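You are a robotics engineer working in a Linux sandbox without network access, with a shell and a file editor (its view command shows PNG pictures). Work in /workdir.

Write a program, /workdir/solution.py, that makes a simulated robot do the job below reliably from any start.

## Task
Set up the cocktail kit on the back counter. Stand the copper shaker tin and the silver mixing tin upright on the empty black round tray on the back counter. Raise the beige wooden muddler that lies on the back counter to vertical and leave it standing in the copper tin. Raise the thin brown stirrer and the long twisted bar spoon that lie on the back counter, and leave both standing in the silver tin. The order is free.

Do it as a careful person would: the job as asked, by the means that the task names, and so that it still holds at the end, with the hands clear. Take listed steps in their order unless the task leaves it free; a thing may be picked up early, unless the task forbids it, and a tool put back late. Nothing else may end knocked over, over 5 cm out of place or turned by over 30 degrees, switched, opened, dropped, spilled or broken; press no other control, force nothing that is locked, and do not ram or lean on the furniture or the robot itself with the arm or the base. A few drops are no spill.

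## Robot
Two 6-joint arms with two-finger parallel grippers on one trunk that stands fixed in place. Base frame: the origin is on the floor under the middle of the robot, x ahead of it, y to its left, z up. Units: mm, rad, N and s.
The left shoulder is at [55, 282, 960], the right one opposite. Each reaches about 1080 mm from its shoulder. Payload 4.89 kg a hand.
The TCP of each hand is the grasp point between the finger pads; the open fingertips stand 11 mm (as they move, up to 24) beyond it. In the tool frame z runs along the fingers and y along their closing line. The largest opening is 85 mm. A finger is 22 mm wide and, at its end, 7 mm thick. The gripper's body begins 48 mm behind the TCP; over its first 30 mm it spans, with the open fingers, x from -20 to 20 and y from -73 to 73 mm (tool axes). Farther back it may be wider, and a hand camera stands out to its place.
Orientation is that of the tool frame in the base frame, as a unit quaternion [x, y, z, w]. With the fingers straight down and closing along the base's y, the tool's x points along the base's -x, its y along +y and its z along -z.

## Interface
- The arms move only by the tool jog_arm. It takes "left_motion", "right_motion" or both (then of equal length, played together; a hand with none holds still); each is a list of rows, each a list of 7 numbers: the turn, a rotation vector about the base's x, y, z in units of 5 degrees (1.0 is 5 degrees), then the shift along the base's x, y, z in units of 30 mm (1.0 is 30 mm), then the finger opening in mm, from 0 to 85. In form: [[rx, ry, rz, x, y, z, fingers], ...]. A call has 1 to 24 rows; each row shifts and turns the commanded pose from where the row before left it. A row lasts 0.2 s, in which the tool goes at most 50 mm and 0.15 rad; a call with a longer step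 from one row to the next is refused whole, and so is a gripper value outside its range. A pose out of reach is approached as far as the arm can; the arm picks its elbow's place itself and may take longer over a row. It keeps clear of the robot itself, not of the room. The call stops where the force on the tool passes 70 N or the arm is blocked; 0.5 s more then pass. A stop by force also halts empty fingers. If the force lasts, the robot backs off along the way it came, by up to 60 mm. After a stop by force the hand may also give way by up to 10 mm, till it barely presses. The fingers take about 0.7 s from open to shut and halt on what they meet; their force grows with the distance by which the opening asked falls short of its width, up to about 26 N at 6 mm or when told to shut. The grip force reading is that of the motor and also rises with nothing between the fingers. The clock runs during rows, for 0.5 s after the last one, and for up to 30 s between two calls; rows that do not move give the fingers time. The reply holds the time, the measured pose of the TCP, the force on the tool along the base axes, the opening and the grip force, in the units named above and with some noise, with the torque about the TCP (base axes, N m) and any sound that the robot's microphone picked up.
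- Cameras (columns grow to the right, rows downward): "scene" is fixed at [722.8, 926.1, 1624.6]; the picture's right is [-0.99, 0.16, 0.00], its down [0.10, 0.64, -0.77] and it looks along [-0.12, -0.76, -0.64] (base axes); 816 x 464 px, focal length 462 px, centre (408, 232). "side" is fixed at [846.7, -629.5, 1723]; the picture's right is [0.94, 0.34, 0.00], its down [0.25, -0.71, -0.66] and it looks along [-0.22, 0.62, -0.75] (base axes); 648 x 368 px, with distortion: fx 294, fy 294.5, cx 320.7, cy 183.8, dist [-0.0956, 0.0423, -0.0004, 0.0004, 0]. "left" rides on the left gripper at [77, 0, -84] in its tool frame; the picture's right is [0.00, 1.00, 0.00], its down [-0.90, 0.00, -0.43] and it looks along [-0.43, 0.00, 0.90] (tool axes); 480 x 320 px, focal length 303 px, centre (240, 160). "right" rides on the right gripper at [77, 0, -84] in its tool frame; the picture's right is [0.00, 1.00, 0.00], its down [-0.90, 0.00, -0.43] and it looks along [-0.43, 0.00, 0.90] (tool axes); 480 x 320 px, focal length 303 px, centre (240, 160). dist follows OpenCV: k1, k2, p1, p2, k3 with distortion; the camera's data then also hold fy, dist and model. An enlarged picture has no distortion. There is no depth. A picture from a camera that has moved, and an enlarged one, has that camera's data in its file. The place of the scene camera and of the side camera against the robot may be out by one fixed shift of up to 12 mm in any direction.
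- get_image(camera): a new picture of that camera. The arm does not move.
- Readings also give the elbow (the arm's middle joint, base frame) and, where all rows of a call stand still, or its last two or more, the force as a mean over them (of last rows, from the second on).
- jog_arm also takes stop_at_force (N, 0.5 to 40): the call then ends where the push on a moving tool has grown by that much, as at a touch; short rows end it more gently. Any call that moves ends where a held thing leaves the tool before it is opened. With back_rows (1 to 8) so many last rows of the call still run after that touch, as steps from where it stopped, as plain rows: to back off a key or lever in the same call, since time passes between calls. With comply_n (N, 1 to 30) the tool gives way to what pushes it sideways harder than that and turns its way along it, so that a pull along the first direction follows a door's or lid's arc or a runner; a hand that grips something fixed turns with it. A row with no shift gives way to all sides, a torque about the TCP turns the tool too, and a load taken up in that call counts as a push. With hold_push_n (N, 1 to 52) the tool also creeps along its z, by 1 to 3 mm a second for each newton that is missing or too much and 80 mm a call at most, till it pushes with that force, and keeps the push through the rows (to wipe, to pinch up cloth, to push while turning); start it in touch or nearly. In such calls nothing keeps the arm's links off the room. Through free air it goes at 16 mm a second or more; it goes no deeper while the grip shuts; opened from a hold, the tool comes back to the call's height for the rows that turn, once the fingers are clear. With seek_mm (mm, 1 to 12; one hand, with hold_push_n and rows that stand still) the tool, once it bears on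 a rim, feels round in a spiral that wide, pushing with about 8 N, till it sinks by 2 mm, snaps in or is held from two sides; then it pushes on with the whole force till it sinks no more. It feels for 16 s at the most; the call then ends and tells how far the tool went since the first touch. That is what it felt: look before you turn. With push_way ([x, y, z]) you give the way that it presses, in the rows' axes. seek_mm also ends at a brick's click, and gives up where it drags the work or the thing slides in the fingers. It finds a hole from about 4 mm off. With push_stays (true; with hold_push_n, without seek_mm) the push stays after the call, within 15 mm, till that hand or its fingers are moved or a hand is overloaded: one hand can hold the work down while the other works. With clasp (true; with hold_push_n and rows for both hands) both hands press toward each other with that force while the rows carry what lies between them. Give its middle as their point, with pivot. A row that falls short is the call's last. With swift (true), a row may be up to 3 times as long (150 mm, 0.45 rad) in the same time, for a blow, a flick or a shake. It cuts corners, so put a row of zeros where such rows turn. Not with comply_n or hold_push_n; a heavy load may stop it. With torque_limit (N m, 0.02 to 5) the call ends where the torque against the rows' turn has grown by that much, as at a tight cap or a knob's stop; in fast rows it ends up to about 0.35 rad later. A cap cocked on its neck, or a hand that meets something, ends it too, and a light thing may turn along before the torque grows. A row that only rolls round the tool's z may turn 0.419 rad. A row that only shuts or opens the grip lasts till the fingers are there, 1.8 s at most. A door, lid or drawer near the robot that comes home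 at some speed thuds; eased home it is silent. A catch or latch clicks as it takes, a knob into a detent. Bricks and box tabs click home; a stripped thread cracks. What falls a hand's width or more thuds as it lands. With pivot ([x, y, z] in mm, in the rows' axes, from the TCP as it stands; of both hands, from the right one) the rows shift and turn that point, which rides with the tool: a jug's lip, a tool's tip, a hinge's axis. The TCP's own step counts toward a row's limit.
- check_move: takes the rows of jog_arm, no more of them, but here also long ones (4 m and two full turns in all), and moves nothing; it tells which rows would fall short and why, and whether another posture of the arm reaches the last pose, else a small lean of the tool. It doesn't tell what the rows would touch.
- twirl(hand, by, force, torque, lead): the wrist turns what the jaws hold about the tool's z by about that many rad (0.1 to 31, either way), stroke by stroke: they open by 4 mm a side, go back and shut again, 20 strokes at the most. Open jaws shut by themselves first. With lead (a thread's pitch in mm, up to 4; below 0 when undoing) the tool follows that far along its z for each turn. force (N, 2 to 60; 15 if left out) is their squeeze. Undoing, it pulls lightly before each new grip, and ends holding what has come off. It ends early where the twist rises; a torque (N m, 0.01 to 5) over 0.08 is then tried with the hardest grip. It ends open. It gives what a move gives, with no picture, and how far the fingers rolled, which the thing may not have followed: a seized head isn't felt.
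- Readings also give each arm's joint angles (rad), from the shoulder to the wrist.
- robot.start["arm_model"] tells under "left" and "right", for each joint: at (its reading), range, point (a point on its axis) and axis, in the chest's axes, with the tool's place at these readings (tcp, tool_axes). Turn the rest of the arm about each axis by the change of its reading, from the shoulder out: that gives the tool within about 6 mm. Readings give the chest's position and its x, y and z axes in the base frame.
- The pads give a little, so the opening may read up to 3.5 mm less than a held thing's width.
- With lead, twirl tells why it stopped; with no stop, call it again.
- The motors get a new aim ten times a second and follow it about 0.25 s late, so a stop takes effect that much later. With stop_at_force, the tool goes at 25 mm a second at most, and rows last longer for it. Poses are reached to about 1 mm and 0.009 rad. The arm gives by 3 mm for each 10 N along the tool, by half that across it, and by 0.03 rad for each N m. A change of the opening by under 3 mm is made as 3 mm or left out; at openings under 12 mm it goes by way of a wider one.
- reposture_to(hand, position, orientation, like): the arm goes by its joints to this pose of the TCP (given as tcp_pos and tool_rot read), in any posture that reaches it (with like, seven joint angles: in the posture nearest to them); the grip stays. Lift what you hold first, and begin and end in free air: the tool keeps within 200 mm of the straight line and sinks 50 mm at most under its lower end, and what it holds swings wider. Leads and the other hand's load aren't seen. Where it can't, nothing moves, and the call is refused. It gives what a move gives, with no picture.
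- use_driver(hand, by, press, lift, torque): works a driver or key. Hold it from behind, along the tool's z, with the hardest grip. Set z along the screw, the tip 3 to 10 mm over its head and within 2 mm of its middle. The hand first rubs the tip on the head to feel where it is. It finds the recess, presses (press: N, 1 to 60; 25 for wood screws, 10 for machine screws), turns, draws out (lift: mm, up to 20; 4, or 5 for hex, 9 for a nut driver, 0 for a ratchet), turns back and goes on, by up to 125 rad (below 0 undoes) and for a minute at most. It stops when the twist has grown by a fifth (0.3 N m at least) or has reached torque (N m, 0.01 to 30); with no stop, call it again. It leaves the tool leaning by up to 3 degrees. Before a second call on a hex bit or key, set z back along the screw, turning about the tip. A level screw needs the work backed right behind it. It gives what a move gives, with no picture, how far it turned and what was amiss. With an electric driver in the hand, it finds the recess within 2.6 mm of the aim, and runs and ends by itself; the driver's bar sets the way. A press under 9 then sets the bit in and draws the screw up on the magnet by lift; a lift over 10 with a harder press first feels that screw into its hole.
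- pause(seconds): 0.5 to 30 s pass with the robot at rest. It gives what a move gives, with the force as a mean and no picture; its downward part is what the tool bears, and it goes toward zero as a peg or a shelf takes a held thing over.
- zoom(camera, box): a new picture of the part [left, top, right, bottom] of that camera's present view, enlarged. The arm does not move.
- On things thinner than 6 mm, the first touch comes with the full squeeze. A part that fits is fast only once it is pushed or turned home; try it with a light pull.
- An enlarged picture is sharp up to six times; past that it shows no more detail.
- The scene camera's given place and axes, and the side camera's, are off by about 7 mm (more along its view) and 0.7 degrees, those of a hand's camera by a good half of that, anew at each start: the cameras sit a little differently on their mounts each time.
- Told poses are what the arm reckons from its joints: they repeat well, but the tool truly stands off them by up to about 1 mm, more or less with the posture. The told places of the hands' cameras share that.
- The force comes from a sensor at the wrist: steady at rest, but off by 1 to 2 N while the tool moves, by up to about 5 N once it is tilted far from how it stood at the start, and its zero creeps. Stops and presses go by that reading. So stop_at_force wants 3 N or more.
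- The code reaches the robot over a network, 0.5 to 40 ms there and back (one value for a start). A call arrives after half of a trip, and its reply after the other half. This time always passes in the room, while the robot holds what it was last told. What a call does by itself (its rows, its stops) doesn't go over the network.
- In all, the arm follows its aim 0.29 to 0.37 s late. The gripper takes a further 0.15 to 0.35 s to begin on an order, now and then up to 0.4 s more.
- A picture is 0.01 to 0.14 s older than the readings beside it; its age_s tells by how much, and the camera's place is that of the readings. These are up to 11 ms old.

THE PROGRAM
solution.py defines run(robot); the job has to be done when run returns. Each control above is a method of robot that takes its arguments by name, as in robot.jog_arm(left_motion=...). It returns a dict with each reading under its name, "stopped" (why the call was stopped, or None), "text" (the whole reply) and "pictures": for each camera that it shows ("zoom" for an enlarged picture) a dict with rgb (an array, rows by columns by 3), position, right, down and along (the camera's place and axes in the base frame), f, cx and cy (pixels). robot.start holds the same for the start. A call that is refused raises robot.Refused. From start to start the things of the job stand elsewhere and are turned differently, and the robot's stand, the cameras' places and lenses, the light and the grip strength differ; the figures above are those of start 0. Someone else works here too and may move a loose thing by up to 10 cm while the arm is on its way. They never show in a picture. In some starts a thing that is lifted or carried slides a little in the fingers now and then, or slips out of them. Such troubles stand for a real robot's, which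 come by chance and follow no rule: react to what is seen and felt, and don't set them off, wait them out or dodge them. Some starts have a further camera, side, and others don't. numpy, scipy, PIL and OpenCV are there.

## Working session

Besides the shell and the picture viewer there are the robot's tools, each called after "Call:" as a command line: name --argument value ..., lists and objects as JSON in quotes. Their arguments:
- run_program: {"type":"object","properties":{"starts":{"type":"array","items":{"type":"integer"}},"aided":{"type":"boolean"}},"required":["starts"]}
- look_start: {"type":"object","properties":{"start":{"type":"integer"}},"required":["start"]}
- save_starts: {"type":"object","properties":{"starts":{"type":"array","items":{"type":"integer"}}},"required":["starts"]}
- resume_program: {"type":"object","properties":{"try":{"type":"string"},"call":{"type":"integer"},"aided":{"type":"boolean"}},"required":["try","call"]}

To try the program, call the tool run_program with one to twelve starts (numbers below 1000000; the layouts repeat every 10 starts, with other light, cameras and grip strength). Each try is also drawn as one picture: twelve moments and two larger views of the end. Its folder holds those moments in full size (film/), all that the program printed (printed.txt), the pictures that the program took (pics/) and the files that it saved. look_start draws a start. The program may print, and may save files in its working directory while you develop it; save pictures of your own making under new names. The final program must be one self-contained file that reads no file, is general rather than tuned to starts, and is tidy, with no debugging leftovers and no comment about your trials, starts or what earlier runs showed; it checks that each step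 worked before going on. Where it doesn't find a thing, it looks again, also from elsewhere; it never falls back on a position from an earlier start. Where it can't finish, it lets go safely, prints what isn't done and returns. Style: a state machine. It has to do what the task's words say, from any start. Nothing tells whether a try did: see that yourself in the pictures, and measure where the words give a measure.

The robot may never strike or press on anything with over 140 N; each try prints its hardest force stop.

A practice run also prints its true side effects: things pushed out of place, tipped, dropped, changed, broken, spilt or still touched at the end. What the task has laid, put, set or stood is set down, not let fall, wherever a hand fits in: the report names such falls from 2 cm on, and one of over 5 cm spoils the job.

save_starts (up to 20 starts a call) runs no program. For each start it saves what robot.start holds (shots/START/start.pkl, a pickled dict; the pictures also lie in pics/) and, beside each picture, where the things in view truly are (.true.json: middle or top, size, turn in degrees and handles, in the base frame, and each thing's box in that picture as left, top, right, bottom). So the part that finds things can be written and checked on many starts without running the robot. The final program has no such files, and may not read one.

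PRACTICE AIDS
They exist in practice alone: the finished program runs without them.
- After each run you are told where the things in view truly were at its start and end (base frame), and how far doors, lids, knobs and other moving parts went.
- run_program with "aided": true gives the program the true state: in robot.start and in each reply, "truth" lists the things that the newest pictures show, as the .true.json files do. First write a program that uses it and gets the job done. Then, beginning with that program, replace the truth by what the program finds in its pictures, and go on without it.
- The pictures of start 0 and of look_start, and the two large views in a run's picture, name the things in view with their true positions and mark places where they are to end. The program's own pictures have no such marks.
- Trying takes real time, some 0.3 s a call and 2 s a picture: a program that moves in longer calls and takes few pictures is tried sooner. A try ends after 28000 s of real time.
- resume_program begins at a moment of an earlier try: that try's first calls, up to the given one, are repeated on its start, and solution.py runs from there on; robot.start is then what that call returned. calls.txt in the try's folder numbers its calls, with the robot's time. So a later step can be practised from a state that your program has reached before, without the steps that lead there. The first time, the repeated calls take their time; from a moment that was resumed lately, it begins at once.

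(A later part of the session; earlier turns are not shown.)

```bash
cd /workdir && cut -c1-150 runs/018_start62/log.txt | sed -n '150,600p' | grep -v "find_lying_stick" | awk '/== SURVEY/{s=1} /== CHOOSE/{s=0} !s || /on_counter|on_end/' | head -170
```

```text
  119.9 l 5  [789.8, 248.3, 964.0] F [0.1, 0.3, 0.1] gap 26.4   
  pic 25 left
      find_again sti [812, 400, 902]->[786, 231, 902]
== GRASP ('StandStick', 'stirrer', 'left')
  121.9 l 5 feel [788.8, 248.5, 930.9] F [0.3, 0.2, 0.3] gap 26.4   
  124.5 l 9 feel [789.1, 248.4, 923.2] F [0.1, -0.1, 0.5] gap 26.4 stopped in row 9 (left hand): the force on the tool changed by as much as was asked
  126.2 l 3  [789.0, 248.4, 923.6] F [-0.2, -0.2, 0.9] gap 17.6   
  127.5 l 3  [789.0, 248.4, 923.6] F [0.2, -0.3, 0.2] gap 13.6   
  128.8 l 3  [788.6, 248.5, 923.6] F [-1.3, 0.1, 2.5] gap 10.0   
  131.1 l 3  [789.0, 248.3, 923.6] F [-0.6, 0.2, 2.4] gap 6.4   
  132.8 l 3  [788.9, 248.3, 923.5] F [-0.1, 0.0, 2.5] gap 4.0   
== CARRY ('StandStick', 'stirrer', 'left')
  134.5 l 5  [789.0, 248.3, 967.9] F [0.2, -0.1, -0.6] gap 4.0   
  140.2 l 19  [691.2, 93.4, 1105.0] F [2.5, 5.5, -5.3] gap 4.0   
  142.3 l 8  [692.6, 92.9, 1262.4] F [2.4, 5.1, -5.4] gap 0.0 stopped in row 8 (left hand): the held thing left the tool; the commanded pose is now th
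FAILED the stirrer slipped out of the fingers
== RECOVER ('StandStick', 'stirrer', 'left')
  144.8 l 9  [692.3, 92.6, 1352.5] F [2.6, 4.8, -5.5] gap 0.0   
      find_stick_on_counter 0.79/1.0 mud [588, 500, 912]->[601, 295, 912] 1.1s
      find_stick_on_counter 0.75/1.0 bar [707, 159, 903]->[705, 449, 903] 1.0s
      find_stick_on_counter 0.79/1.0 sti [722, 67, 902]->[861, -32, 902] 0.9s
== CHOOSE None
== APPROACH ('LayAside', 'stirrer', 'left')
  165.5 r 8  [526.8, -260.1, 1240.5] F [0.0, -0.2, 0.2] gap 85.2   
  169.4 l 16  [782.7, 23.7, 1012.9] F [0.3, 0.0, -0.3] gap 85.2   
  pic 30 left
      find_again sti [724, 73, 902]->[864, -25, 902]
  171.2 l 2  [785.0, 29.4, 964.0] F [0.3, -0.3, 0.4] gap 25.6   
  pic 31 left
      find_again sti [724, 73, 902]->[864, -25, 902]
== GRASP ('LayAside', 'stirrer', 'left')
  173.2 l 5 feel [785.2, 29.9, 931.5] F [0.6, 0.2, 0.3] gap 25.6   
  175.8 l 9 feel [785.1, 29.9, 923.1] F [0.3, -0.3, 0.8] gap 25.6 stopped in row 9 (left hand): the force on the tool changed by as much as was asked;
  178.1 l 3  [785.1, 29.9, 923.6] F [0.6, -0.3, -0.3] gap 18.8   
  179.6 l 3  [785.1, 29.9, 923.6] F [1.0, -0.1, 2.7] gap 14.0   
  181.9 l 3  [784.9, 29.9, 923.6] F [0.3, -0.1, 0.5] gap 10.0   
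  184.2 l 3  [785.5, 29.7, 923.5] F [0.0, -0.1, 2.4] gap 6.0   
  185.7 l 3  [785.5, 29.7, 923.5] F [0.7, -0.2, -0.1] gap 4.0   
== CARRY ('LayAside', 'stirrer', 'left')
  187.4 l 5  [785.4, 29.6, 967.8] F [0.5, 0.1, -0.8] gap 4.0   
  190.3 l 13  [742.1, 56.5, 959.5] F [1.0, -0.2, -0.2] gap 0.0 stopped in row 7 (left hand): the held thing left the tool; the commanded pose is now t
FAILED the stirrer slipped out of the fingers
== RECOVER ('LayAside', 'stirrer', 'left')
  192.8 l 9  [741.8, 56.7, 1050.2] F [0.8, -0.2, -0.5] gap 0.0   
      find_stick_on_counter 0.79/1.0 mud [588, 500, 912]->[601, 296, 912] 0.8s
      find_stick_on_counter 0.74/1.0 bar [707, 160, 903]->[706, 450, 903] 0.8s
      find_stick_on_counter 0.71/1.0 sti [686, 58, 902]->[851, 11, 902] 0.6s
== CHOOSE None
== APPROACH ('LayAside', 'stirrer', 'left')
  210.0 r 9  [527.0, -260.6, 1240.0] F [-0.4, -0.5, -0.5] gap 85.2   
  213.9 l 16  [757.9, 37.3, 1013.0] F [0.4, 0.0, -0.2] gap 85.2   
  pic 36 left
      find_again sti [688, 64, 902]->[853, 18, 902]
  215.1 l 2  [759.7, 43.8, 964.2] F [0.6, 0.2, 0.1] gap 26.0   
  pic 37 left
      find_again sti [688, 64, 902]->[853, 18, 902]
== GRASP ('LayAside', 'stirrer', 'left')
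  217.1 l 5 feel [760.7, 43.4, 930.3] F [0.6, 0.1, 0.2] gap 26.0   
  219.5 l 8 feel [759.9, 44.6, 923.2] F [1.0, 0.1, 0.7] gap 26.0 stopped in row 8 (left hand): the force on the tool changed by as much as was asked; 
  221.2 l 3  [759.8, 44.5, 923.6] F [0.7, -0.5, 0.9] gap 18.0   
  222.9 l 3  [759.8, 44.5, 923.7] F [0.7, -0.3, 0.1] gap 14.0   
  224.4 l 3  [759.7, 44.2, 923.6] F [0.4, -1.1, 2.5] gap 10.4   
  226.6 l 3  [759.7, 44.5, 923.6] F [0.7, 0.0, 0.2] gap 6.0   
  228.3 l 3  [759.7, 44.4, 923.5] F [0.2, -0.1, 2.7] gap 4.0   
== CARRY ('LayAside', 'stirrer', 'left')
  230.0 l 5  [760.5, 44.4, 967.7] F [0.3, -0.3, -0.6] gap 4.0   
  232.0 l 22  [733.3, 58.4, 968.4] F [0.5, -0.3, -0.1] gap 0.0 stopped in row 7 (left hand): the held thing left the tool; the commanded pose is now t
FAILED the stirrer slipped out of the fingers
== RECOVER ('LayAside', 'stirrer', 'left')
  234.5 l 9  [733.1, 57.8, 1058.6] F [0.1, 0.2, -0.6] gap 0.0   
      find_stick_on_counter 0.80/1.0 mud [588, 500, 912]->[601, 296, 912] 0.7s
      find_stick_on_counter 0.76/1.0 bar [708, 159, 903]->[706, 449, 903] 0.8s
      find_stick_on_counter 0.72/1.0 sti [670, 44, 902]->[840, 51, 902] 0.6s
== CHOOSE None
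== APPROACH ('StandStick', 'stirrer', 'left')
  252.9 r 14  [704.2, -321.1, 1308.9] F [-0.5, -0.5, 0.3] gap 85.2   
  256.8 l 16  [823.9, 50.6, 1014.8] F [0.5, 0.5, -0.9] gap 25.6   
  pic 42 left
      find_again sti [668, 50, 902]->[839, 58, 902]
  257.9 l 2  [823.7, 57.3, 965.8] F [0.4, 0.4, -0.5] gap 25.6   
  pic 43 left
      find_again sti [668, 49, 902]->[839, 58, 902]
== GRASP ('StandStick', 'stirrer', 'left')
  260.0 l 5 feel [823.4, 57.3, 932.6] F [0.4, 0.7, -0.6] gap 25.6   
  262.5 l 9 feel [822.9, 57.2, 924.7] F [0.5, 0.4, 0.6] gap 25.6 stopped in row 9 (left hand): the force on the tool changed by as much as was asked; 
  264.2 l 3  [822.9, 57.3, 925.0] F [0.3, 1.0, 0.9] gap 18.0   
  265.5 l 3  [822.8, 57.3, 925.1] F [0.2, 0.4, 0.1] gap 14.0   
  266.8 l 3  [822.8, 57.3, 925.1] F [0.1, 0.4, 0.0] gap 10.0   
  268.7 l 3  [822.8, 57.3, 925.1] F [0.1, 0.5, -0.2] gap 6.4   
  270.4 l 3  [822.8, 57.3, 925.1] F [0.2, 0.5, -0.3] gap 4.0   
== CARRY ('StandStick', 'stirrer', 'left')
  272.1 l 5  [823.2, 57.2, 969.6] F [0.4, 0.5, -1.4] gap 4.0   
  276.8 l 16  [690.0, 94.0, 1156.3] F [3.2, 5.0, -6.1] gap 4.0   
  278.7 l 6  [690.7, 93.5, 1265.3] F [2.7, 5.1, -6.5] gap 4.0   
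  281.6 l 11  [736.0, -156.3, 1265.4] F [2.1, 5.1, -5.3] gap 4.0   
  pic 44 right
      find_standing_tin 0.55/1.0 sil [731, -155, 905]->[731, -155, 1054] 0.1s
      find_again sil [731, -155, 905]->[731, -155, 1054]
      find_held_stick 0.66/1.0 sti [713, -144, 1111]->[760, -169, 1273] 0.1s
== SET_DOWN ('StandStick', 'stirrer', 'left')
  283.3 l 1  [736.0, -158.0, 1265.5] F [2.1, 4.5, -4.8] gap 4.0   
  291.1 l 22 feel [735.6, -157.6, 1091.3] F [2.5, 4.6, -4.8] gap 4.0   
  295.3 l 18 feel [735.9, -157.7, 1070.3] F [1.8, 4.9, -4.6] gap 4.0   
  297.0 l 3  [735.8, -157.7, 1070.3] F [1.9, 4.8, -4.6] gap 26.0   
== CHECK ('StandStick', 'stirrer', 'left')
  299.9 l 11  [623.2, -96.8, 1092.5] F [2.8, 4.3, -4.9] gap 26.0   
  pic 45 right
      find_standing_tin 0.54/1.0 sil [733, -152, 905]->[733, -152, 1054] 0.1s
      find_again sil [733, -152, 905]->[733, -152, 1054]
      find_stick_in_tin 0.60/1.0 sti [710, -152, 908]->[776, -165, 1065] 0.2s
== CHOOSE None
== APPROACH ('StandStick', 'muddler', 'left')
  302.1 r 6  [613.8, -425.2, 1327.8] F [-0.7, -0.4, 0.4] gap 85.2   
  306.4 l 18  [599.2, 326.5, 1013.2] F [1.0, -0.9, -0.3] gap 85.2   
  pic 46 left
      find_again mud [590, 497, 912]->[603, 293, 912]
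  308.1 l 5  [601.1, 323.4, 963.5] F [0.5, -0.4, -0.4] gap 50.4   
  pic 47 left
      find_again mud [590, 497, 912]->[604, 293, 912]
== GRASP ('StandStick', 'muddler', 'left')
  310.2 l 5 feel [601.1, 323.3, 929.4] F [0.7, -0.3, -0.4] gap 50.4   
  312.2 l 8 feel [601.0, 323.5, 922.7] F [0.3, -0.3, 0.4] gap 50.4 stopped in row 8 (left hand): the force on the tool changed by as much as was asked
  313.1 l 1  [601.2, 323.3, 925.8] F [0.6, -0.6, -0.4] gap 50.4   
  315.0 l 3  [601.2, 323.5, 925.8] F [0.5, -0.7, -0.3] gap 21.6   
== CARRY ('StandStick', 'muddler', 'left')
  316.7 l 5  [600.9, 323.6, 970.6] F [0.8, -0.3, -1.8] gap 21.6   
  319.7 l 18  [660.5, 239.6, 1033.0] F [0.6, 1.5, -1.5] gap 0.0 stopped in row 7 (left hand): the held thing left the tool; the commanded pose is now 
FAILED the muddler slipped out of the fingers
== RECOVER ('StandStick', 'muddler', 'left')
  322.2 l 9  [660.1, 239.4, 1123.9] F [0.4, 1.1, -2.1] gap 0.0   
      find_stick_on_counter 0.79/1.0 mud [631, 432, 912]->[675, 232, 912] 0.8s
      find_stick_on_counter 0.73/1.0 bar [707, 159, 903]->[705, 449, 903] 1.0s
      find_stick_on_counter 0.13/0.6 sti [618, -45, 902]->[506, -174, 902] 0.8s
== CHOOSE None
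== APPROACH ('LayAside', 'muddler', 'left')
  344.4 r 9  [527.7, -260.9, 1239.7] F [-0.5, -0.4, 0.1] gap 85.2   
  347.7 l 13  [650.1, 344.4, 1010.2] F [0.0, 0.0, -0.4] gap 85.2   
  pic 52 left
      find_again mud [634, 429, 912]->[678, 229, 912]
  349.4 l 5  [650.4, 354.9, 961.2] F [-0.1, 0.0, -0.1] gap 50.4   
  pic 53 left
      find_again mud [633, 433, 912]->[677, 233, 912]
== GRASP ('LayAside', 'muddler', 'left')
  351.5 l 5 feel [649.9, 355.6, 928.0] F [0.0, -0.2, -0.2] gap 50.4   
  353.8 l 9 feel [650.1, 355.4, 920.5] F [0.4, 0.1, 0.4] gap 50.4 stopped in row 9 (left hand): the force on the tool changed by as much as was asked;
  354.7 l 1  [650.0, 355.8, 923.4] F [0.2, -0.3, -0.6] gap 50.4   
  356.6 l 3  [650.0, 355.8, 923.8] F [0.0, -0.5, 0.5] gap 18.8   
== CARRY ('LayAside', 'muddler', 'left')
  358.3 l 5  [649.5, 355.5, 968.3] F [0.3, -0.6, -1.7] gap 18.8   
  361.8 l 13  [660.5, 615.6, 968.6] F [0.4, -0.5, -0.9] gap 18.8   
== SET_DOWN ('LayAside', 'muddler', 'left')
  363.8 l 5 feel [660.7, 614.6, 933.6] F [0.3, -0.3, -0.4] gap 18.8   
  366.6 l 15 feel [661.1, 614.9, 923.8] F [0.3, -0.3, 0.2] gap 18.8 stopped in row 11 (left hand): the force on the tool changed by as much as was ask
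  368.9 l 3  [661.1, 614.9, 923.8] F [0.3, -0.4, -0.1] gap 50.4   
== CHECK ('LayAside', 'muddler', 'left')
  370.8 l 6  [660.8, 614.6, 979.0] F [0.5, 0.0, -0.9] gap 50.4   
  pic 54 left
      find_again mud [670, 692, 912]->[644, 489, 912]
== CHOOSE None
== APPROACH ('StandStick', 'muddler', 'left')
  375.1 r 14  [614.5, -426.1, 1328.3] F [-0.9, -0.5, 0.8] gap 85.2   
  376.8 l 5  [647.1, 519.9, 1013.4] F [0.0, 0.3, -0.8] gap 85.2   
  pic 55 left
      find_again mud [670, 689, 912]->[643, 486, 912]
  378.6 l 5  [647.6, 516.1, 962.7] F [0.3, 0.1, -0.4] gap 50.4   
  pic 56 left
      find_again mud [670, 689, 912]->[643, 486, 912]
== GRASP ('StandStick', 'muddler', 'left')
  380.6 l 5 feel [646.7, 516.6, 930.1] F [0.3, 0.0, -0.6] gap 50.4   
  383.0 l 9 feel [647.6, 516.4, 922.6] F [0.6, -0.2, 0.0] gap 50.4 stopped in row 9 (left hand): the force on the tool changed by as much as was asked
```

```bash
cd /workdir && cat src/core.py src/plan.py
```

```text
import copy
import math
from collections import Counter
from contextlib import contextmanager
from dataclasses import dataclass, field
from enum import Enum, auto

import cv2
import numpy as np
from scipy import ndimage
from scipy.spatial.distance import cdist
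from scipy.spatial.transform import Rotation

UP = np.array([0.0, 0.0, 1.0])
CIRCLE = np.array([[math.cos(a), math.sin(a), 0.0] for a in np.linspace(0, math.tau, 49)])

# The room, in mm. Depths are counted from the counter's front edge, which is measured.
COUNTER_Z = 900.0
GLASS_DEPTH, GLASS_TOP = 332.0, 1125.0
SHELF_DEPTH, SHELF_UNDERSIDE = 298.0, 1290.0
STACK_TOP = 1260.0
PLATE_FRONT, PLATE_TOP = 180.0, 815.0    # of the plate that the arms stand on

TRAY_RADIUS, TRAY_FLAT, TRAY_RIM, TRAY_FLOOR = 163.0, 138.0, 27.0, 5.0
TIN_FLOOR = 3.0

# The hand cameras: their place in the tool frame, and the angle between their view and the fingers.
CAMERA_PLACE, CAMERA_TILT = np.array([77.0, 0.0, -84.0]), 0.444

# The fingers: their widest opening, and the gap below which they hold nothing.
OPEN, EMPTY_GAP = 85.0, 1.5


# ---------------------------------------------------------------- geometry

def unit(v):
    v = np.asarray(v, float)
    return v / np.maximum(np.linalg.norm(v, axis=-1, keepdims=True), 1e-9)


def level(angle):
    """The horizontal unit vector at this azimuth."""
    return np.array([math.cos(angle), math.sin(angle), 0.0])


def azimuth(v):
    return math.atan2(v[1], v[0])


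def turn(axis, angle):
    return Rotation.from_rotvec(unit(axis) * angle).as_matrix()


def frame(z, x):
    """The rotation whose z axis is z and whose x axis is nearest to x."""
    z = unit(z)
    x = unit(np.asarray(x, float) - z * np.dot(x, z))
    return np.stack([x, np.cross(z, x), z], axis=1)


def pointing(heading, pitch):
    """The tool pointing along heading and pitch below level, its camera on the under side."""
    h = level(heading)
    return frame(h * math.cos(pitch) - UP * math.sin(pitch), -h * math.sin(pitch) - UP * math.cos(pitch))


@dataclass
class Pose:
    p: np.ndarray
    R: np.ndarray

    def shifted(self, by):
        return Pose(self.p + by, self.R)

    def to_base(self, local):
        return self.p + np.asarray(local) @ self.R.T

    def to_local(self, point):
        return (np.asarray(point) - self.p) @ self.R


def overlooking(x, y, heading=0.0):
    """A pose high over the counter from which the hand's camera sees its whole depth."""
    return Pose(np.array([x, y, COUNTER_Z + 340]), pointing(heading, 1.36))


def watching(target, heading, distance, height):
    """The pose whose camera looks at target along heading, from this distance and this height over it."""
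    R = pointing(heading, math.atan2(height, distance) + CAMERA_TILT - 0.16)
    return Pose(target - distance * level(heading) + height * UP - R @ CAMERA_PLACE, R)


def fingertip(gap):
    """How far the fingertips stand beyond the TCP at this opening."""
    return math.sqrt(57.15 ** 2 - (gap / 2 - 5.5) ** 2) - 32.9


def chain(a, b, radius, spacing=None):
    """Spheres (x, y, z, radius) in a row from a to b."""
    n = 2 + int(np.linalg.norm(np.subtract(b, a)) / (spacing or max(radius, 12.0)))
    return np.c_[np.linspace(a, b, n), np.full(n, radius)]


def finger_spheres(gap):
    """Both fingers with their linkages as spheres in the tool frame."""
    tip, half = fingertip(gap), gap / 2
    parts = [chain([x, half + 3.5, tip - 4], [x, half + 3.5, tip - 32], 4.5, 10) for x in (-6.5, 6.5)]
    parts += [chain([x, half + 7.7, tip - 45], [x, 13, -72], 8.5, 20) for x in (-11.5, 11.5)]
    parts += [[[0, half + 8, tip - 18, 7]], chain([0, half + 11, tip - 33], [0, 53 + 0.1 * gap, -62 - 0.28 * gap], 11, 22)]
    finger = np.vstack(parts)
    return np.vstack([finger, finger * [1, -1, 1, 1]])


def hand_spheres(gap):
    """The fingers, gripper body and camera as spheres in the tool frame."""
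    return np.vstack([finger_spheres(gap), chain([0, 0, -116], [0, 0, -260], 41, 30),
                      chain([80, -10, -93], [80, 10, -93], 22), chain([0, -20, -69], [0, 20, -69], 21),
                      [[52, 0, -108, 14], [-43, 0, -86, 19], [-43, 0, -106, 19]]])


# ---------------------------------------------------------------- the arms

class Kinematics:
    """One arm, elbow up. The left arm is solved as the mirror image of the right one."""

    FOREARM = 9    # so many of the links' spheres, the first ones, are the forearm

    def __init__(self, side, start):
        model = start["arm_model"][side]
        point, lateral = np.array(model["point"]), np.array(model["axis"][1])

        def span(a, b):
            return float(np.linalg.norm(np.cross(b - a, lateral)))

        self.mirror = np.array([1.0, -1.0 if side == "left" else 1.0, 1.0])
        self.base = (point[0] + start["chest position"]) * self.mirror
        self.upper, self.fore = span(point[1], point[3]), span(point[3], point[4])
        self.offset = abs(float((point[5] - point[0]) @ lateral))
        self.wrist = abs(float((point[6] - point[5]) @ model["axis"][5]))
        self.tool = abs(float((model["tcp"] - point[5]) @ model["axis"][6]))
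        self.limits = np.delete(np.array(model["range"]), 2, axis=0)
        self.limits[2, 0] = 0.35
        self.limits[4] = 0.55, math.pi - 0.6

    def solve(self, p, R):
        """Joint angles, their least margin to a limit, and the links as spheres, for many poses."""
        p, x, z = p * self.mirror - self.base, R[:, :, 0] * self.mirror, R[:, :, 2] * self.mirror
        centre = p - self.tool * z
        reach = np.maximum(np.hypot(centre[:, 0], centre[:, 1]), self.offset + 1)
        pan = np.arctan2(centre[:, 1], centre[:, 0]) - np.arcsin(self.offset / reach)
        out = np.stack([np.cos(pan), np.sin(pan), 0 * pan], axis=1)
        lateral = np.cross(UP, out)
        link = unit(np.cross(z, lateral))
        wrist = centre - self.wrist * link - self.offset * lateral
        r, h = (wrist * out).sum(1), wrist[:, 2]
        bend = np.arccos(np.clip((r * r + h * h - self.upper ** 2 - self.fore ** 2)
                                 / (2 * self.upper * self.fore), -1, 1))
        lift = np.arctan2(r, h) - np.arctan2(self.fore * np.sin(bend), self.upper + self.fore * np.cos(bend))
        dip = (np.arctan2(-link[:, 2], (link * out).sum(1)) + 1.5 * math.pi) % math.tau - 1.5 * math.pi
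        swing = np.arccos(np.clip((z * lateral).sum(1), -1, 1))
        roll = np.arctan2((np.cross(-link, x) * z).sum(1), -(link * x).sum(1))
        q = np.stack([pan, lift, bend, lift + bend - dip, swing, roll], axis=1)
        margin = np.minimum(q - self.limits[:, 0], self.limits[:, 1] - q).min(1)

        elbow = self.upper * (np.sin(lift)[:, None] * out + np.cos(lift)[:, None] * UP)
        links = [(elbow, wrist, 74, self.FOREARM), (elbow - 10 * lateral, elbow + 150 * lateral, 76, 4),
                 (wrist - 20 * lateral, wrist + self.offset * lateral, 64, 5),
                 (centre - (self.wrist + 22) * link, centre, 48, 4),
                 (0.3 * elbow + 138 * lateral, elbow + 138 * lateral, 72, 6)]
        centres = np.concatenate([np.linspace(a, b, n, axis=1) for a, b, _, n in links], axis=1)
        radii = np.concatenate([np.full(n, float(radius)) for _, _, radius, n in links])
        return q, margin, (centres + self.base) * self.mirror, radii

    def orientation(self, q):
        """The tool's rotation for many sets of joint angles."""
        angles = np.stack([q[:, 0], q[:, 1] + q[:, 2] - q[:, 3], math.pi / 2 - q[:, 4]], axis=1)
        R = Rotation.from_euler("ZYX", angles) * Rotation.from_euler("Z", -q[:, 5])
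        return self.mirror[:, None] * (R.as_matrix() * [-1, 1, -1]) * self.mirror


# ---------------------------------------------------------------- the things

@dataclass(frozen=True)
class TinShape:
    height: float
    foot: float      # radius at the base
    mouth: float     # radius at the rim
    spot: tuple      # where it is to stand, from the middle of the tray

    @property
    def taper(self):
        return (self.mouth - self.foot) / self.height

    def radius(self, height):
        return self.foot + self.taper * height


@dataclass(frozen=True)
class StickShape:
    stations: tuple    # distances from the working end ...
    widths: tuple      # ... and the half width at each
    radius: float      # of the shaft; wider parts of a thin stick are flat
    holds: tuple       # the hand's pitch in degrees and its distance from the upper end, the securest first
    tin: str

    @property
    def length(self):
        return self.stations[-1]

    @property
    def thin(self):
        return self.radius < 5


TINS = {"copper tin": TinShape(169.0, 30.5, 44.0, (-44.0, -52.0)),
        "silver tin": TinShape(149.0, 34.5, 44.5, (44.0, 52.0))}
STICKS = {"stirrer": StickShape((0, 4, 11, 18, 23, 171), (3, 8.5, 11, 8.5, 2, 2), 2.0,
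                                ((90, 18), (80, 12)), "silver tin"),
          "muddler": StickShape((0, 15, 40, 110, 195, 205), (14, 14, 10.8, 9.5, 12, 9), 12.0,
                                ((105, 36), (90, 24), (80, 15)), "copper tin"),
          "bar spoon": StickShape((0, 12, 30, 42, 266, 280, 290), (4, 11, 11, 2.7, 2.7, 7, 4), 2.7,
                                  ((90, 95), (80, 95)), "silver tin")}


@dataclass
class Body:
    """A tin or a stick: the segment from its base or working end (foot) to its other end (head)."""
    name: str
    foot: np.ndarray
    head: np.ndarray

    @property
    def axis(self):
        return unit(self.head - self.foot)

    @property
    def middle(self):
        return (self.foot + self.head) / 2

    @property
    def radii(self):
        if self.name in TINS:
            return TINS[self.name].foot, TINS[self.name].mouth
        return (max(STICKS[self.name].radius + 2, 6.0),) * 2

    @property
    def standing(self):
        return self.axis[2] > 0.7

    def moved(self, transform):
        return Body(self.name, transform(self.foot), transform(self.head))

    def distance(self, points):
        """The distance of points from a stick, or from the wall of a tin."""
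        d = points - self.foot
        along, length = d @ self.axis, np.linalg.norm(self.head - self.foot)
        across = np.linalg.norm(d - along[..., None] * self.axis, axis=-1) - np.interp(along, [0, length], self.radii)
        return outside(np.abs(across) if self.name in TINS else across, np.maximum(-along, along - length))

    def spheres(self):
        thin, thick = self.radii
        spheres = chain(self.foot + self.axis * thin, self.head - self.axis * thick * 0.6, thick, 20.0)
        spheres[:, 3] = np.linspace(thin + 0.1 * (thick - thin), thick, len(spheres))
        return spheres


# ---------------------------------------------------------------- planning

def outside(*excesses):
    """The signed distance from a box, given the excess over each of its bounds."""
    e = np.stack(np.broadcast_arrays(*excesses))
    return np.linalg.norm(np.maximum(e, 0), axis=0) + np.minimum(e.max(0), 0)


@dataclass
class Room:
    """What is known of the counter and of what is on it."""
    front: float = 480.0
    tray: np.ndarray = None
    bodies: dict = field(default_factory=dict)

    def floor(self, places):
        """The height of what a thing would stand on at these places (x, y)."""
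        if self.tray is None:
            return np.full(len(places), COUNTER_Z)
        return COUNTER_Z + TRAY_FLOOR * (np.linalg.norm(places - self.tray, axis=1) < TRAY_FLAT)

    def places(self, step, near=None, within=0.0):
        """A grid of places (x, y) on the free part of the counter, or those of them near a point."""
        right_end = -600.0 if self.tray is None else self.tray[1] - TRAY_RADIUS
        places = grid((self.front + 5, self.front + GLASS_DEPTH - 10, step), (right_end, 800, step))
        return places if near is None else places[np.linalg.norm(places - near[:2], axis=1) < within]

    def others(self, *names):
        return [body for name, body in self.bodies.items() if name not in names]

    def distance(self, points, skip=()):
        """The distance of points from the furniture and from the things not named in skip."""
        x, y, z = np.moveaxis(points, -1, 0)
        depth = x - self.front
        found = [outside(GLASS_DEPTH - depth, z - GLASS_TOP), outside(SHELF_DEPTH - depth, SHELF_UNDERSIDE - z),
                 outside(x - PLATE_FRONT, z - PLATE_TOP)]
        if "counter" not in skip:
            found.append(outside(-40 - depth, z - COUNTER_Z))
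        if self.tray is not None:
            found.append(outside(-depth, y - self.tray[1] + TRAY_RADIUS + 15, z - STACK_TOP))
            if "tray" not in skip:
                found.append(outside(np.hypot(x - self.tray[0], y - self.tray[1]) - TRAY_RADIUS,
                                     z - COUNTER_Z - TRAY_RIM))
        return np.min(found + [body.distance(points) for body in self.others(*skip)], axis=0)


def glide(a, b):
    """Poses on the straight way from a to b, as arrays of positions and rotations."""
    spin = Rotation.from_matrix(b.R @ a.R.T).as_rotvec()
    t = np.linspace(0, 1, 2 + int(np.linalg.norm(b.p - a.p) / 8 + np.linalg.norm(spin) / 0.04))[:, None]
    return a.p + t * (b.p - a.p), Rotation.from_rotvec(t * spin).as_matrix() @ a.R


def stay(pose):
    """The path that is only this pose."""
    return pose.p[None], pose.R[None]


class Failed(Exception):
    """A step did not work out."""


@contextmanager
def if_possible():
    """Reports a failed step and goes on."""
    try:
        yield
    except Failed as failure:
        print(f"Left out: {failure}")


def choose(options, clearance, least, enough, purpose):
    """Of the (drawback, option) pairs, the option that best trades its drawback against its clearance."""
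    best, best_merit = None, -math.inf
    for drawback, option in sorted(options, key=lambda pair: pair[0]):
        if enough - drawback <= best_merit:
            break
        free = min(clearance(option), enough)
        if free >= least and free - drawback > best_merit:
            best, best_merit = option, free - drawback
    if best is None:
        raise Failed(f"there is no room {purpose}")
    return best


class Link:
    """The connection to the robot, with its newest readings."""

    def __init__(self, robot):
        self.robot = robot
        self.readings = dict(robot.start)

    def jog(self, side, rows, **options):
        try:
            reply = self.robot.jog_arm(**{f"{side}_motion": rows}, **options)
        except self.robot.Refused as refusal:
            raise Failed(f"a move was refused: {refusal}") from None
        self.readings.update(reply)
        return reply["stopped"]

    def picture(self, camera):
        return self.robot.get_image(camera=camera)["pictures"][camera]


class Arm:
    """Plans and makes the moves of one arm, looks with its camera, and knows what its hand holds."""

    def __init__(self, side, link, room):
        self.side, self.link, self.room = side, link, room
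        self.kinematics = Kinematics(side, link.robot.start)
        self.other = None
        self.opening = OPEN
        self.held = None              # a Body in the tool frame
        self.least_gap = EMPTY_GAP    # below this the fingers have lost it
        self.camera_error = camera_error(View(link.robot.start["pictures"][side]), self.pose, self.gap)

    @property
    def pose(self):
        readings = self.link.readings
        return Pose(np.array(readings[f"{self.side}_tcp_pos"], float),
                    Rotation.from_quat(readings[f"{self.side}_tool_rot"]).as_matrix())

    @property
    def gap(self):
        return self.link.readings[f"{self.side}_finger_gap"]

    @property
    def holding(self):
        return self.held is not None and self.gap > self.least_gap

    @property
    def home(self):
        """A pose that overlooks this arm's end of the counter and is out of the other arm's way."""
        return overlooking(self.room.front - 20, 460.0 if self.side == "left" else -260.0)

    def view(self, picture):
        """A picture of this hand's camera, with the fingers and the other arm masked out."""
        hand, fingers = self.pose, finger_spheres(self.gap)
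        (centres,), radii = self.other.spheres(stay(self.other.pose), self.other.gap)
        blockers = np.vstack([np.c_[hand.to_base(fingers[:, :3]), fingers[:, 3] + 2.5],
                              np.c_[centres, np.minimum(radii + 3, 50)]])
        return View({**picture, "position": picture["position"] + hand.R @ self.camera_error}, blockers)

    def look(self):
        return self.view(self.link.picture(self.side))

    def spheres(self, path, opening, held=None):
        """The spheres of the links, then those of the hand and of what it holds, at each pose of a path."""
        p, R = path
        _, _, links, radii = self.kinematics.solve(p, R)
        local = hand_spheres(opening) if held is None else np.vstack([hand_spheres(opening), held.spheres()])
        hand = p[:, None] + np.einsum("nij,sj->nsi", R, local[:, :3])
        return np.concatenate([links, hand], axis=1), np.r_[radii, local[:, 3]]

    def clearance(self, path, opening, held=None, skip=(), beside=None):
        """The free room at each pose of a path, with the other hand at beside; below zero past a joint's limit."""
        q, margin, _, link_radii = self.kinematics.solve(*path)
        centres, radii = self.spheres(path, opening, held)
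        (theirs,), their_radii = self.other.spheres(stay(beside or self.other.pose), OPEN, self.other.held)
        apart = (cdist(centres.reshape(-1, 3), theirs) - their_radii).min(1).reshape(centres.shape[:2])
        hand, forearm = centres[:, len(link_radii):, None], centres[:, None, :Kinematics.FOREARM]
        folded = np.linalg.norm(hand - forearm, axis=-1).min(2) - radii[0] - radii[len(link_radii):]
        jump = np.r_[0, np.abs(np.diff(q, axis=0)).max(1)] > 0.5
        return np.min([(np.minimum(self.room.distance(centres, skip), apart - 15) - radii).min(1),
                       2 * folded.min(1) + 8, 1000 * (margin - 0.01 - jump * math.pi)], axis=0)

    def route(self, goal, room_wanted):
        """A short, low way to goal that keeps clear of everything, and keeps what is held over the counter."""
        start = self.pose
        q = np.vstack([self.kinematics.solve(*stay(end))[0] for end in (start, goal)])
        free_start, free_goal = (self.clearance(stay(end), self.opening, self.held)[0] for end in (start, goal))
        if free_goal < 0:
            raise Failed(f"the {self.side} arm has no room at {goal.p.round()}")

        def path_through(vias):
            knots = np.array([np.r_[start.p, 0], *vias, np.r_[goal.p, 1]])
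            weight = np.r_[1, 1, 1, 200 * np.abs(q[1] - q[0])[3:].max()]
            s = np.r_[0, np.cumsum(np.linalg.norm(np.diff(knots, axis=0) * weight, axis=1) + 1e-6)]
            at = np.linspace(0, s[-1], 2 + int(s[-1] / 14))
            points = np.stack([np.interp(at, s, column) for column in knots.T], axis=1)
            return (points[:, :3], self.kinematics.orientation(q[0] + points[:, 3:] * (q[1] - q[0]))), at

        def cost(vias):
            path, at = path_through(vias)
            needed = np.minimum(room_wanted, np.minimum(max(free_start, -20) + at / 8, free_goal + at[::-1] / 8) - 2)
            lack = max(float((needed - self.clearance(path, self.opening, self.held))[1:].max()), 0)
            risk = 0.0
            if self.held is not None:
                x, _, z = (path[0] + path[1] @ self.held.middle).T
                inside = np.minimum(self.room.front + 100, np.minimum(x[0] + at / 4, x[-1] + at[::-1] / 4))
                risk = max((inside - x).max() - 5, 0) + max(z.max() - max(z[0], z[-1]) - 5, 0)
            return at[-1] + 60 * lack + 5 * risk, lack, risk

        random = np.random.default_rng(1)
        best, (best_cost, lack, risk) = [], cost([])
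        for trial in range(400):
            if lack == 0 and (trial >= 150 or not best and risk == 0):
                break
            spread = np.array([90.0, 90.0, 90.0 * (trial % 2), 0.3])
            if best and trial % 3:
                vias = best + random.normal(size=(2, 4)) * spread * 0.25
            else:
                t = np.sort(random.random(2))[:, None]
                vias = np.c_[start.p + t * (goal.p - start.p), t] + random.normal(size=(2, 4)) * spread
            vias[:, 3] = np.sort(np.clip(vias[:, 3], 0, 1))
            if (new := cost(vias))[0] < best_cost:
                best, (best_cost, lack, risk) = list(vias), new
        if lack > 0.6 * room_wanted:
            raise Failed(f"the {self.side} arm finds no clear way to {goal.p.round()}")
        return path_through(best)[0]

    def rows(self, path, speed):
        """The rows that follow a path at speed (mm a row); faster moves ease in and out."""
        here = self.pose
        p, R = np.vstack([here.p, path[0][1:]]), Rotation.from_matrix(np.concatenate([here.R[None], path[1][1:]]))
        spins = (R[1:] * R[:-1].inv()).as_rotvec()
        effort = np.maximum(np.linalg.norm(np.diff(p, axis=0), axis=1) / speed,
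                            np.linalg.norm(spins, axis=1) / min(0.13, speed / 250))
        s = np.r_[0, np.cumsum(effort + 1e-9)]
        pace = np.ones(math.ceil(s[-1]))
        if speed > 10 and s[-1] > 2:
            pace = np.r_[1 / 3, 2 / 3, pace[2:], 2 / 3, 1 / 3]
        index = np.interp(np.r_[0, np.cumsum(pace)] / pace.sum() * s[-1], s, np.arange(len(s)))
        i = np.minimum(index.astype(int), len(s) - 2)
        part = (index - i)[:, None]
        points = p[i] + part * (p[i + 1] - p[i])
        turns = Rotation.from_rotvec(part * spins[i]) * R[i]
        steps = np.c_[np.degrees((turns[1:] * turns[:-1].inv()).as_rotvec()) / 5, np.diff(points, axis=0) / 30]
        return [[*map(float, step), self.opening] for step in steps]

    def follow(self, path, speed, **options):
        """Moves along a path; gives the reason if the move was stopped."""
        rows, stopped = self.rows(path, speed), None
        size = math.ceil(len(rows) / math.ceil(len(rows) / 24))
        for first in range(0, len(rows), size):
            stopped = self.link.jog(self.side, rows[first:first + size], **options)
            if self.held is not None and not self.holding:
                raise Failed(f"the {self.held.name} slipped out of the fingers")
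            if stopped:
                break
        return stopped

    def reach(self, goal, path, speed):
        stopped = self.follow(path, speed)
        if stopped or np.linalg.norm(self.pose.p - goal.p) > 8:
            raise Failed(f"the {self.side} arm did not get to {goal.p.round()}: {stopped}")

    def slide(self, shift, speed=15.0):
        """Goes straight by shift."""
        goal = self.pose.shifted(shift)
        self.reach(goal, glide(self.pose, goal), speed)

    def travel(self, goal, speed=40.0, room_wanted=25.0):
        """Goes to goal around whatever is in the way, unless it is there already."""
        if len(glide(self.pose, goal)[0]) > 2 or np.linalg.norm(self.pose.p - goal.p) > 1.5 \
                or abs(self.gap - self.opening) > 4 and self.held is None:
            self.reach(goal, self.route(goal, room_wanted), speed)

    def feel(self, shift, slowly):
        """Goes straight by shift, creeping over its last part, until something is touched; tells whether it was."""
        end = self.pose.shifted(shift)
        if np.linalg.norm(shift) > slowly + 1:
            if self.follow(glide(self.pose, end.shifted(-slowly * unit(shift))), 8.0, stop_at_force=4.5):
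                return True
        return slowly > 0 and bool(self.follow(glide(self.pose, end), 1.2, stop_at_force=3.0))

    def fingers(self, opening):
        self.opening = float(opening)
        self.link.jog(self.side, [[0.0] * 6 + [self.opening]] * 3)
```

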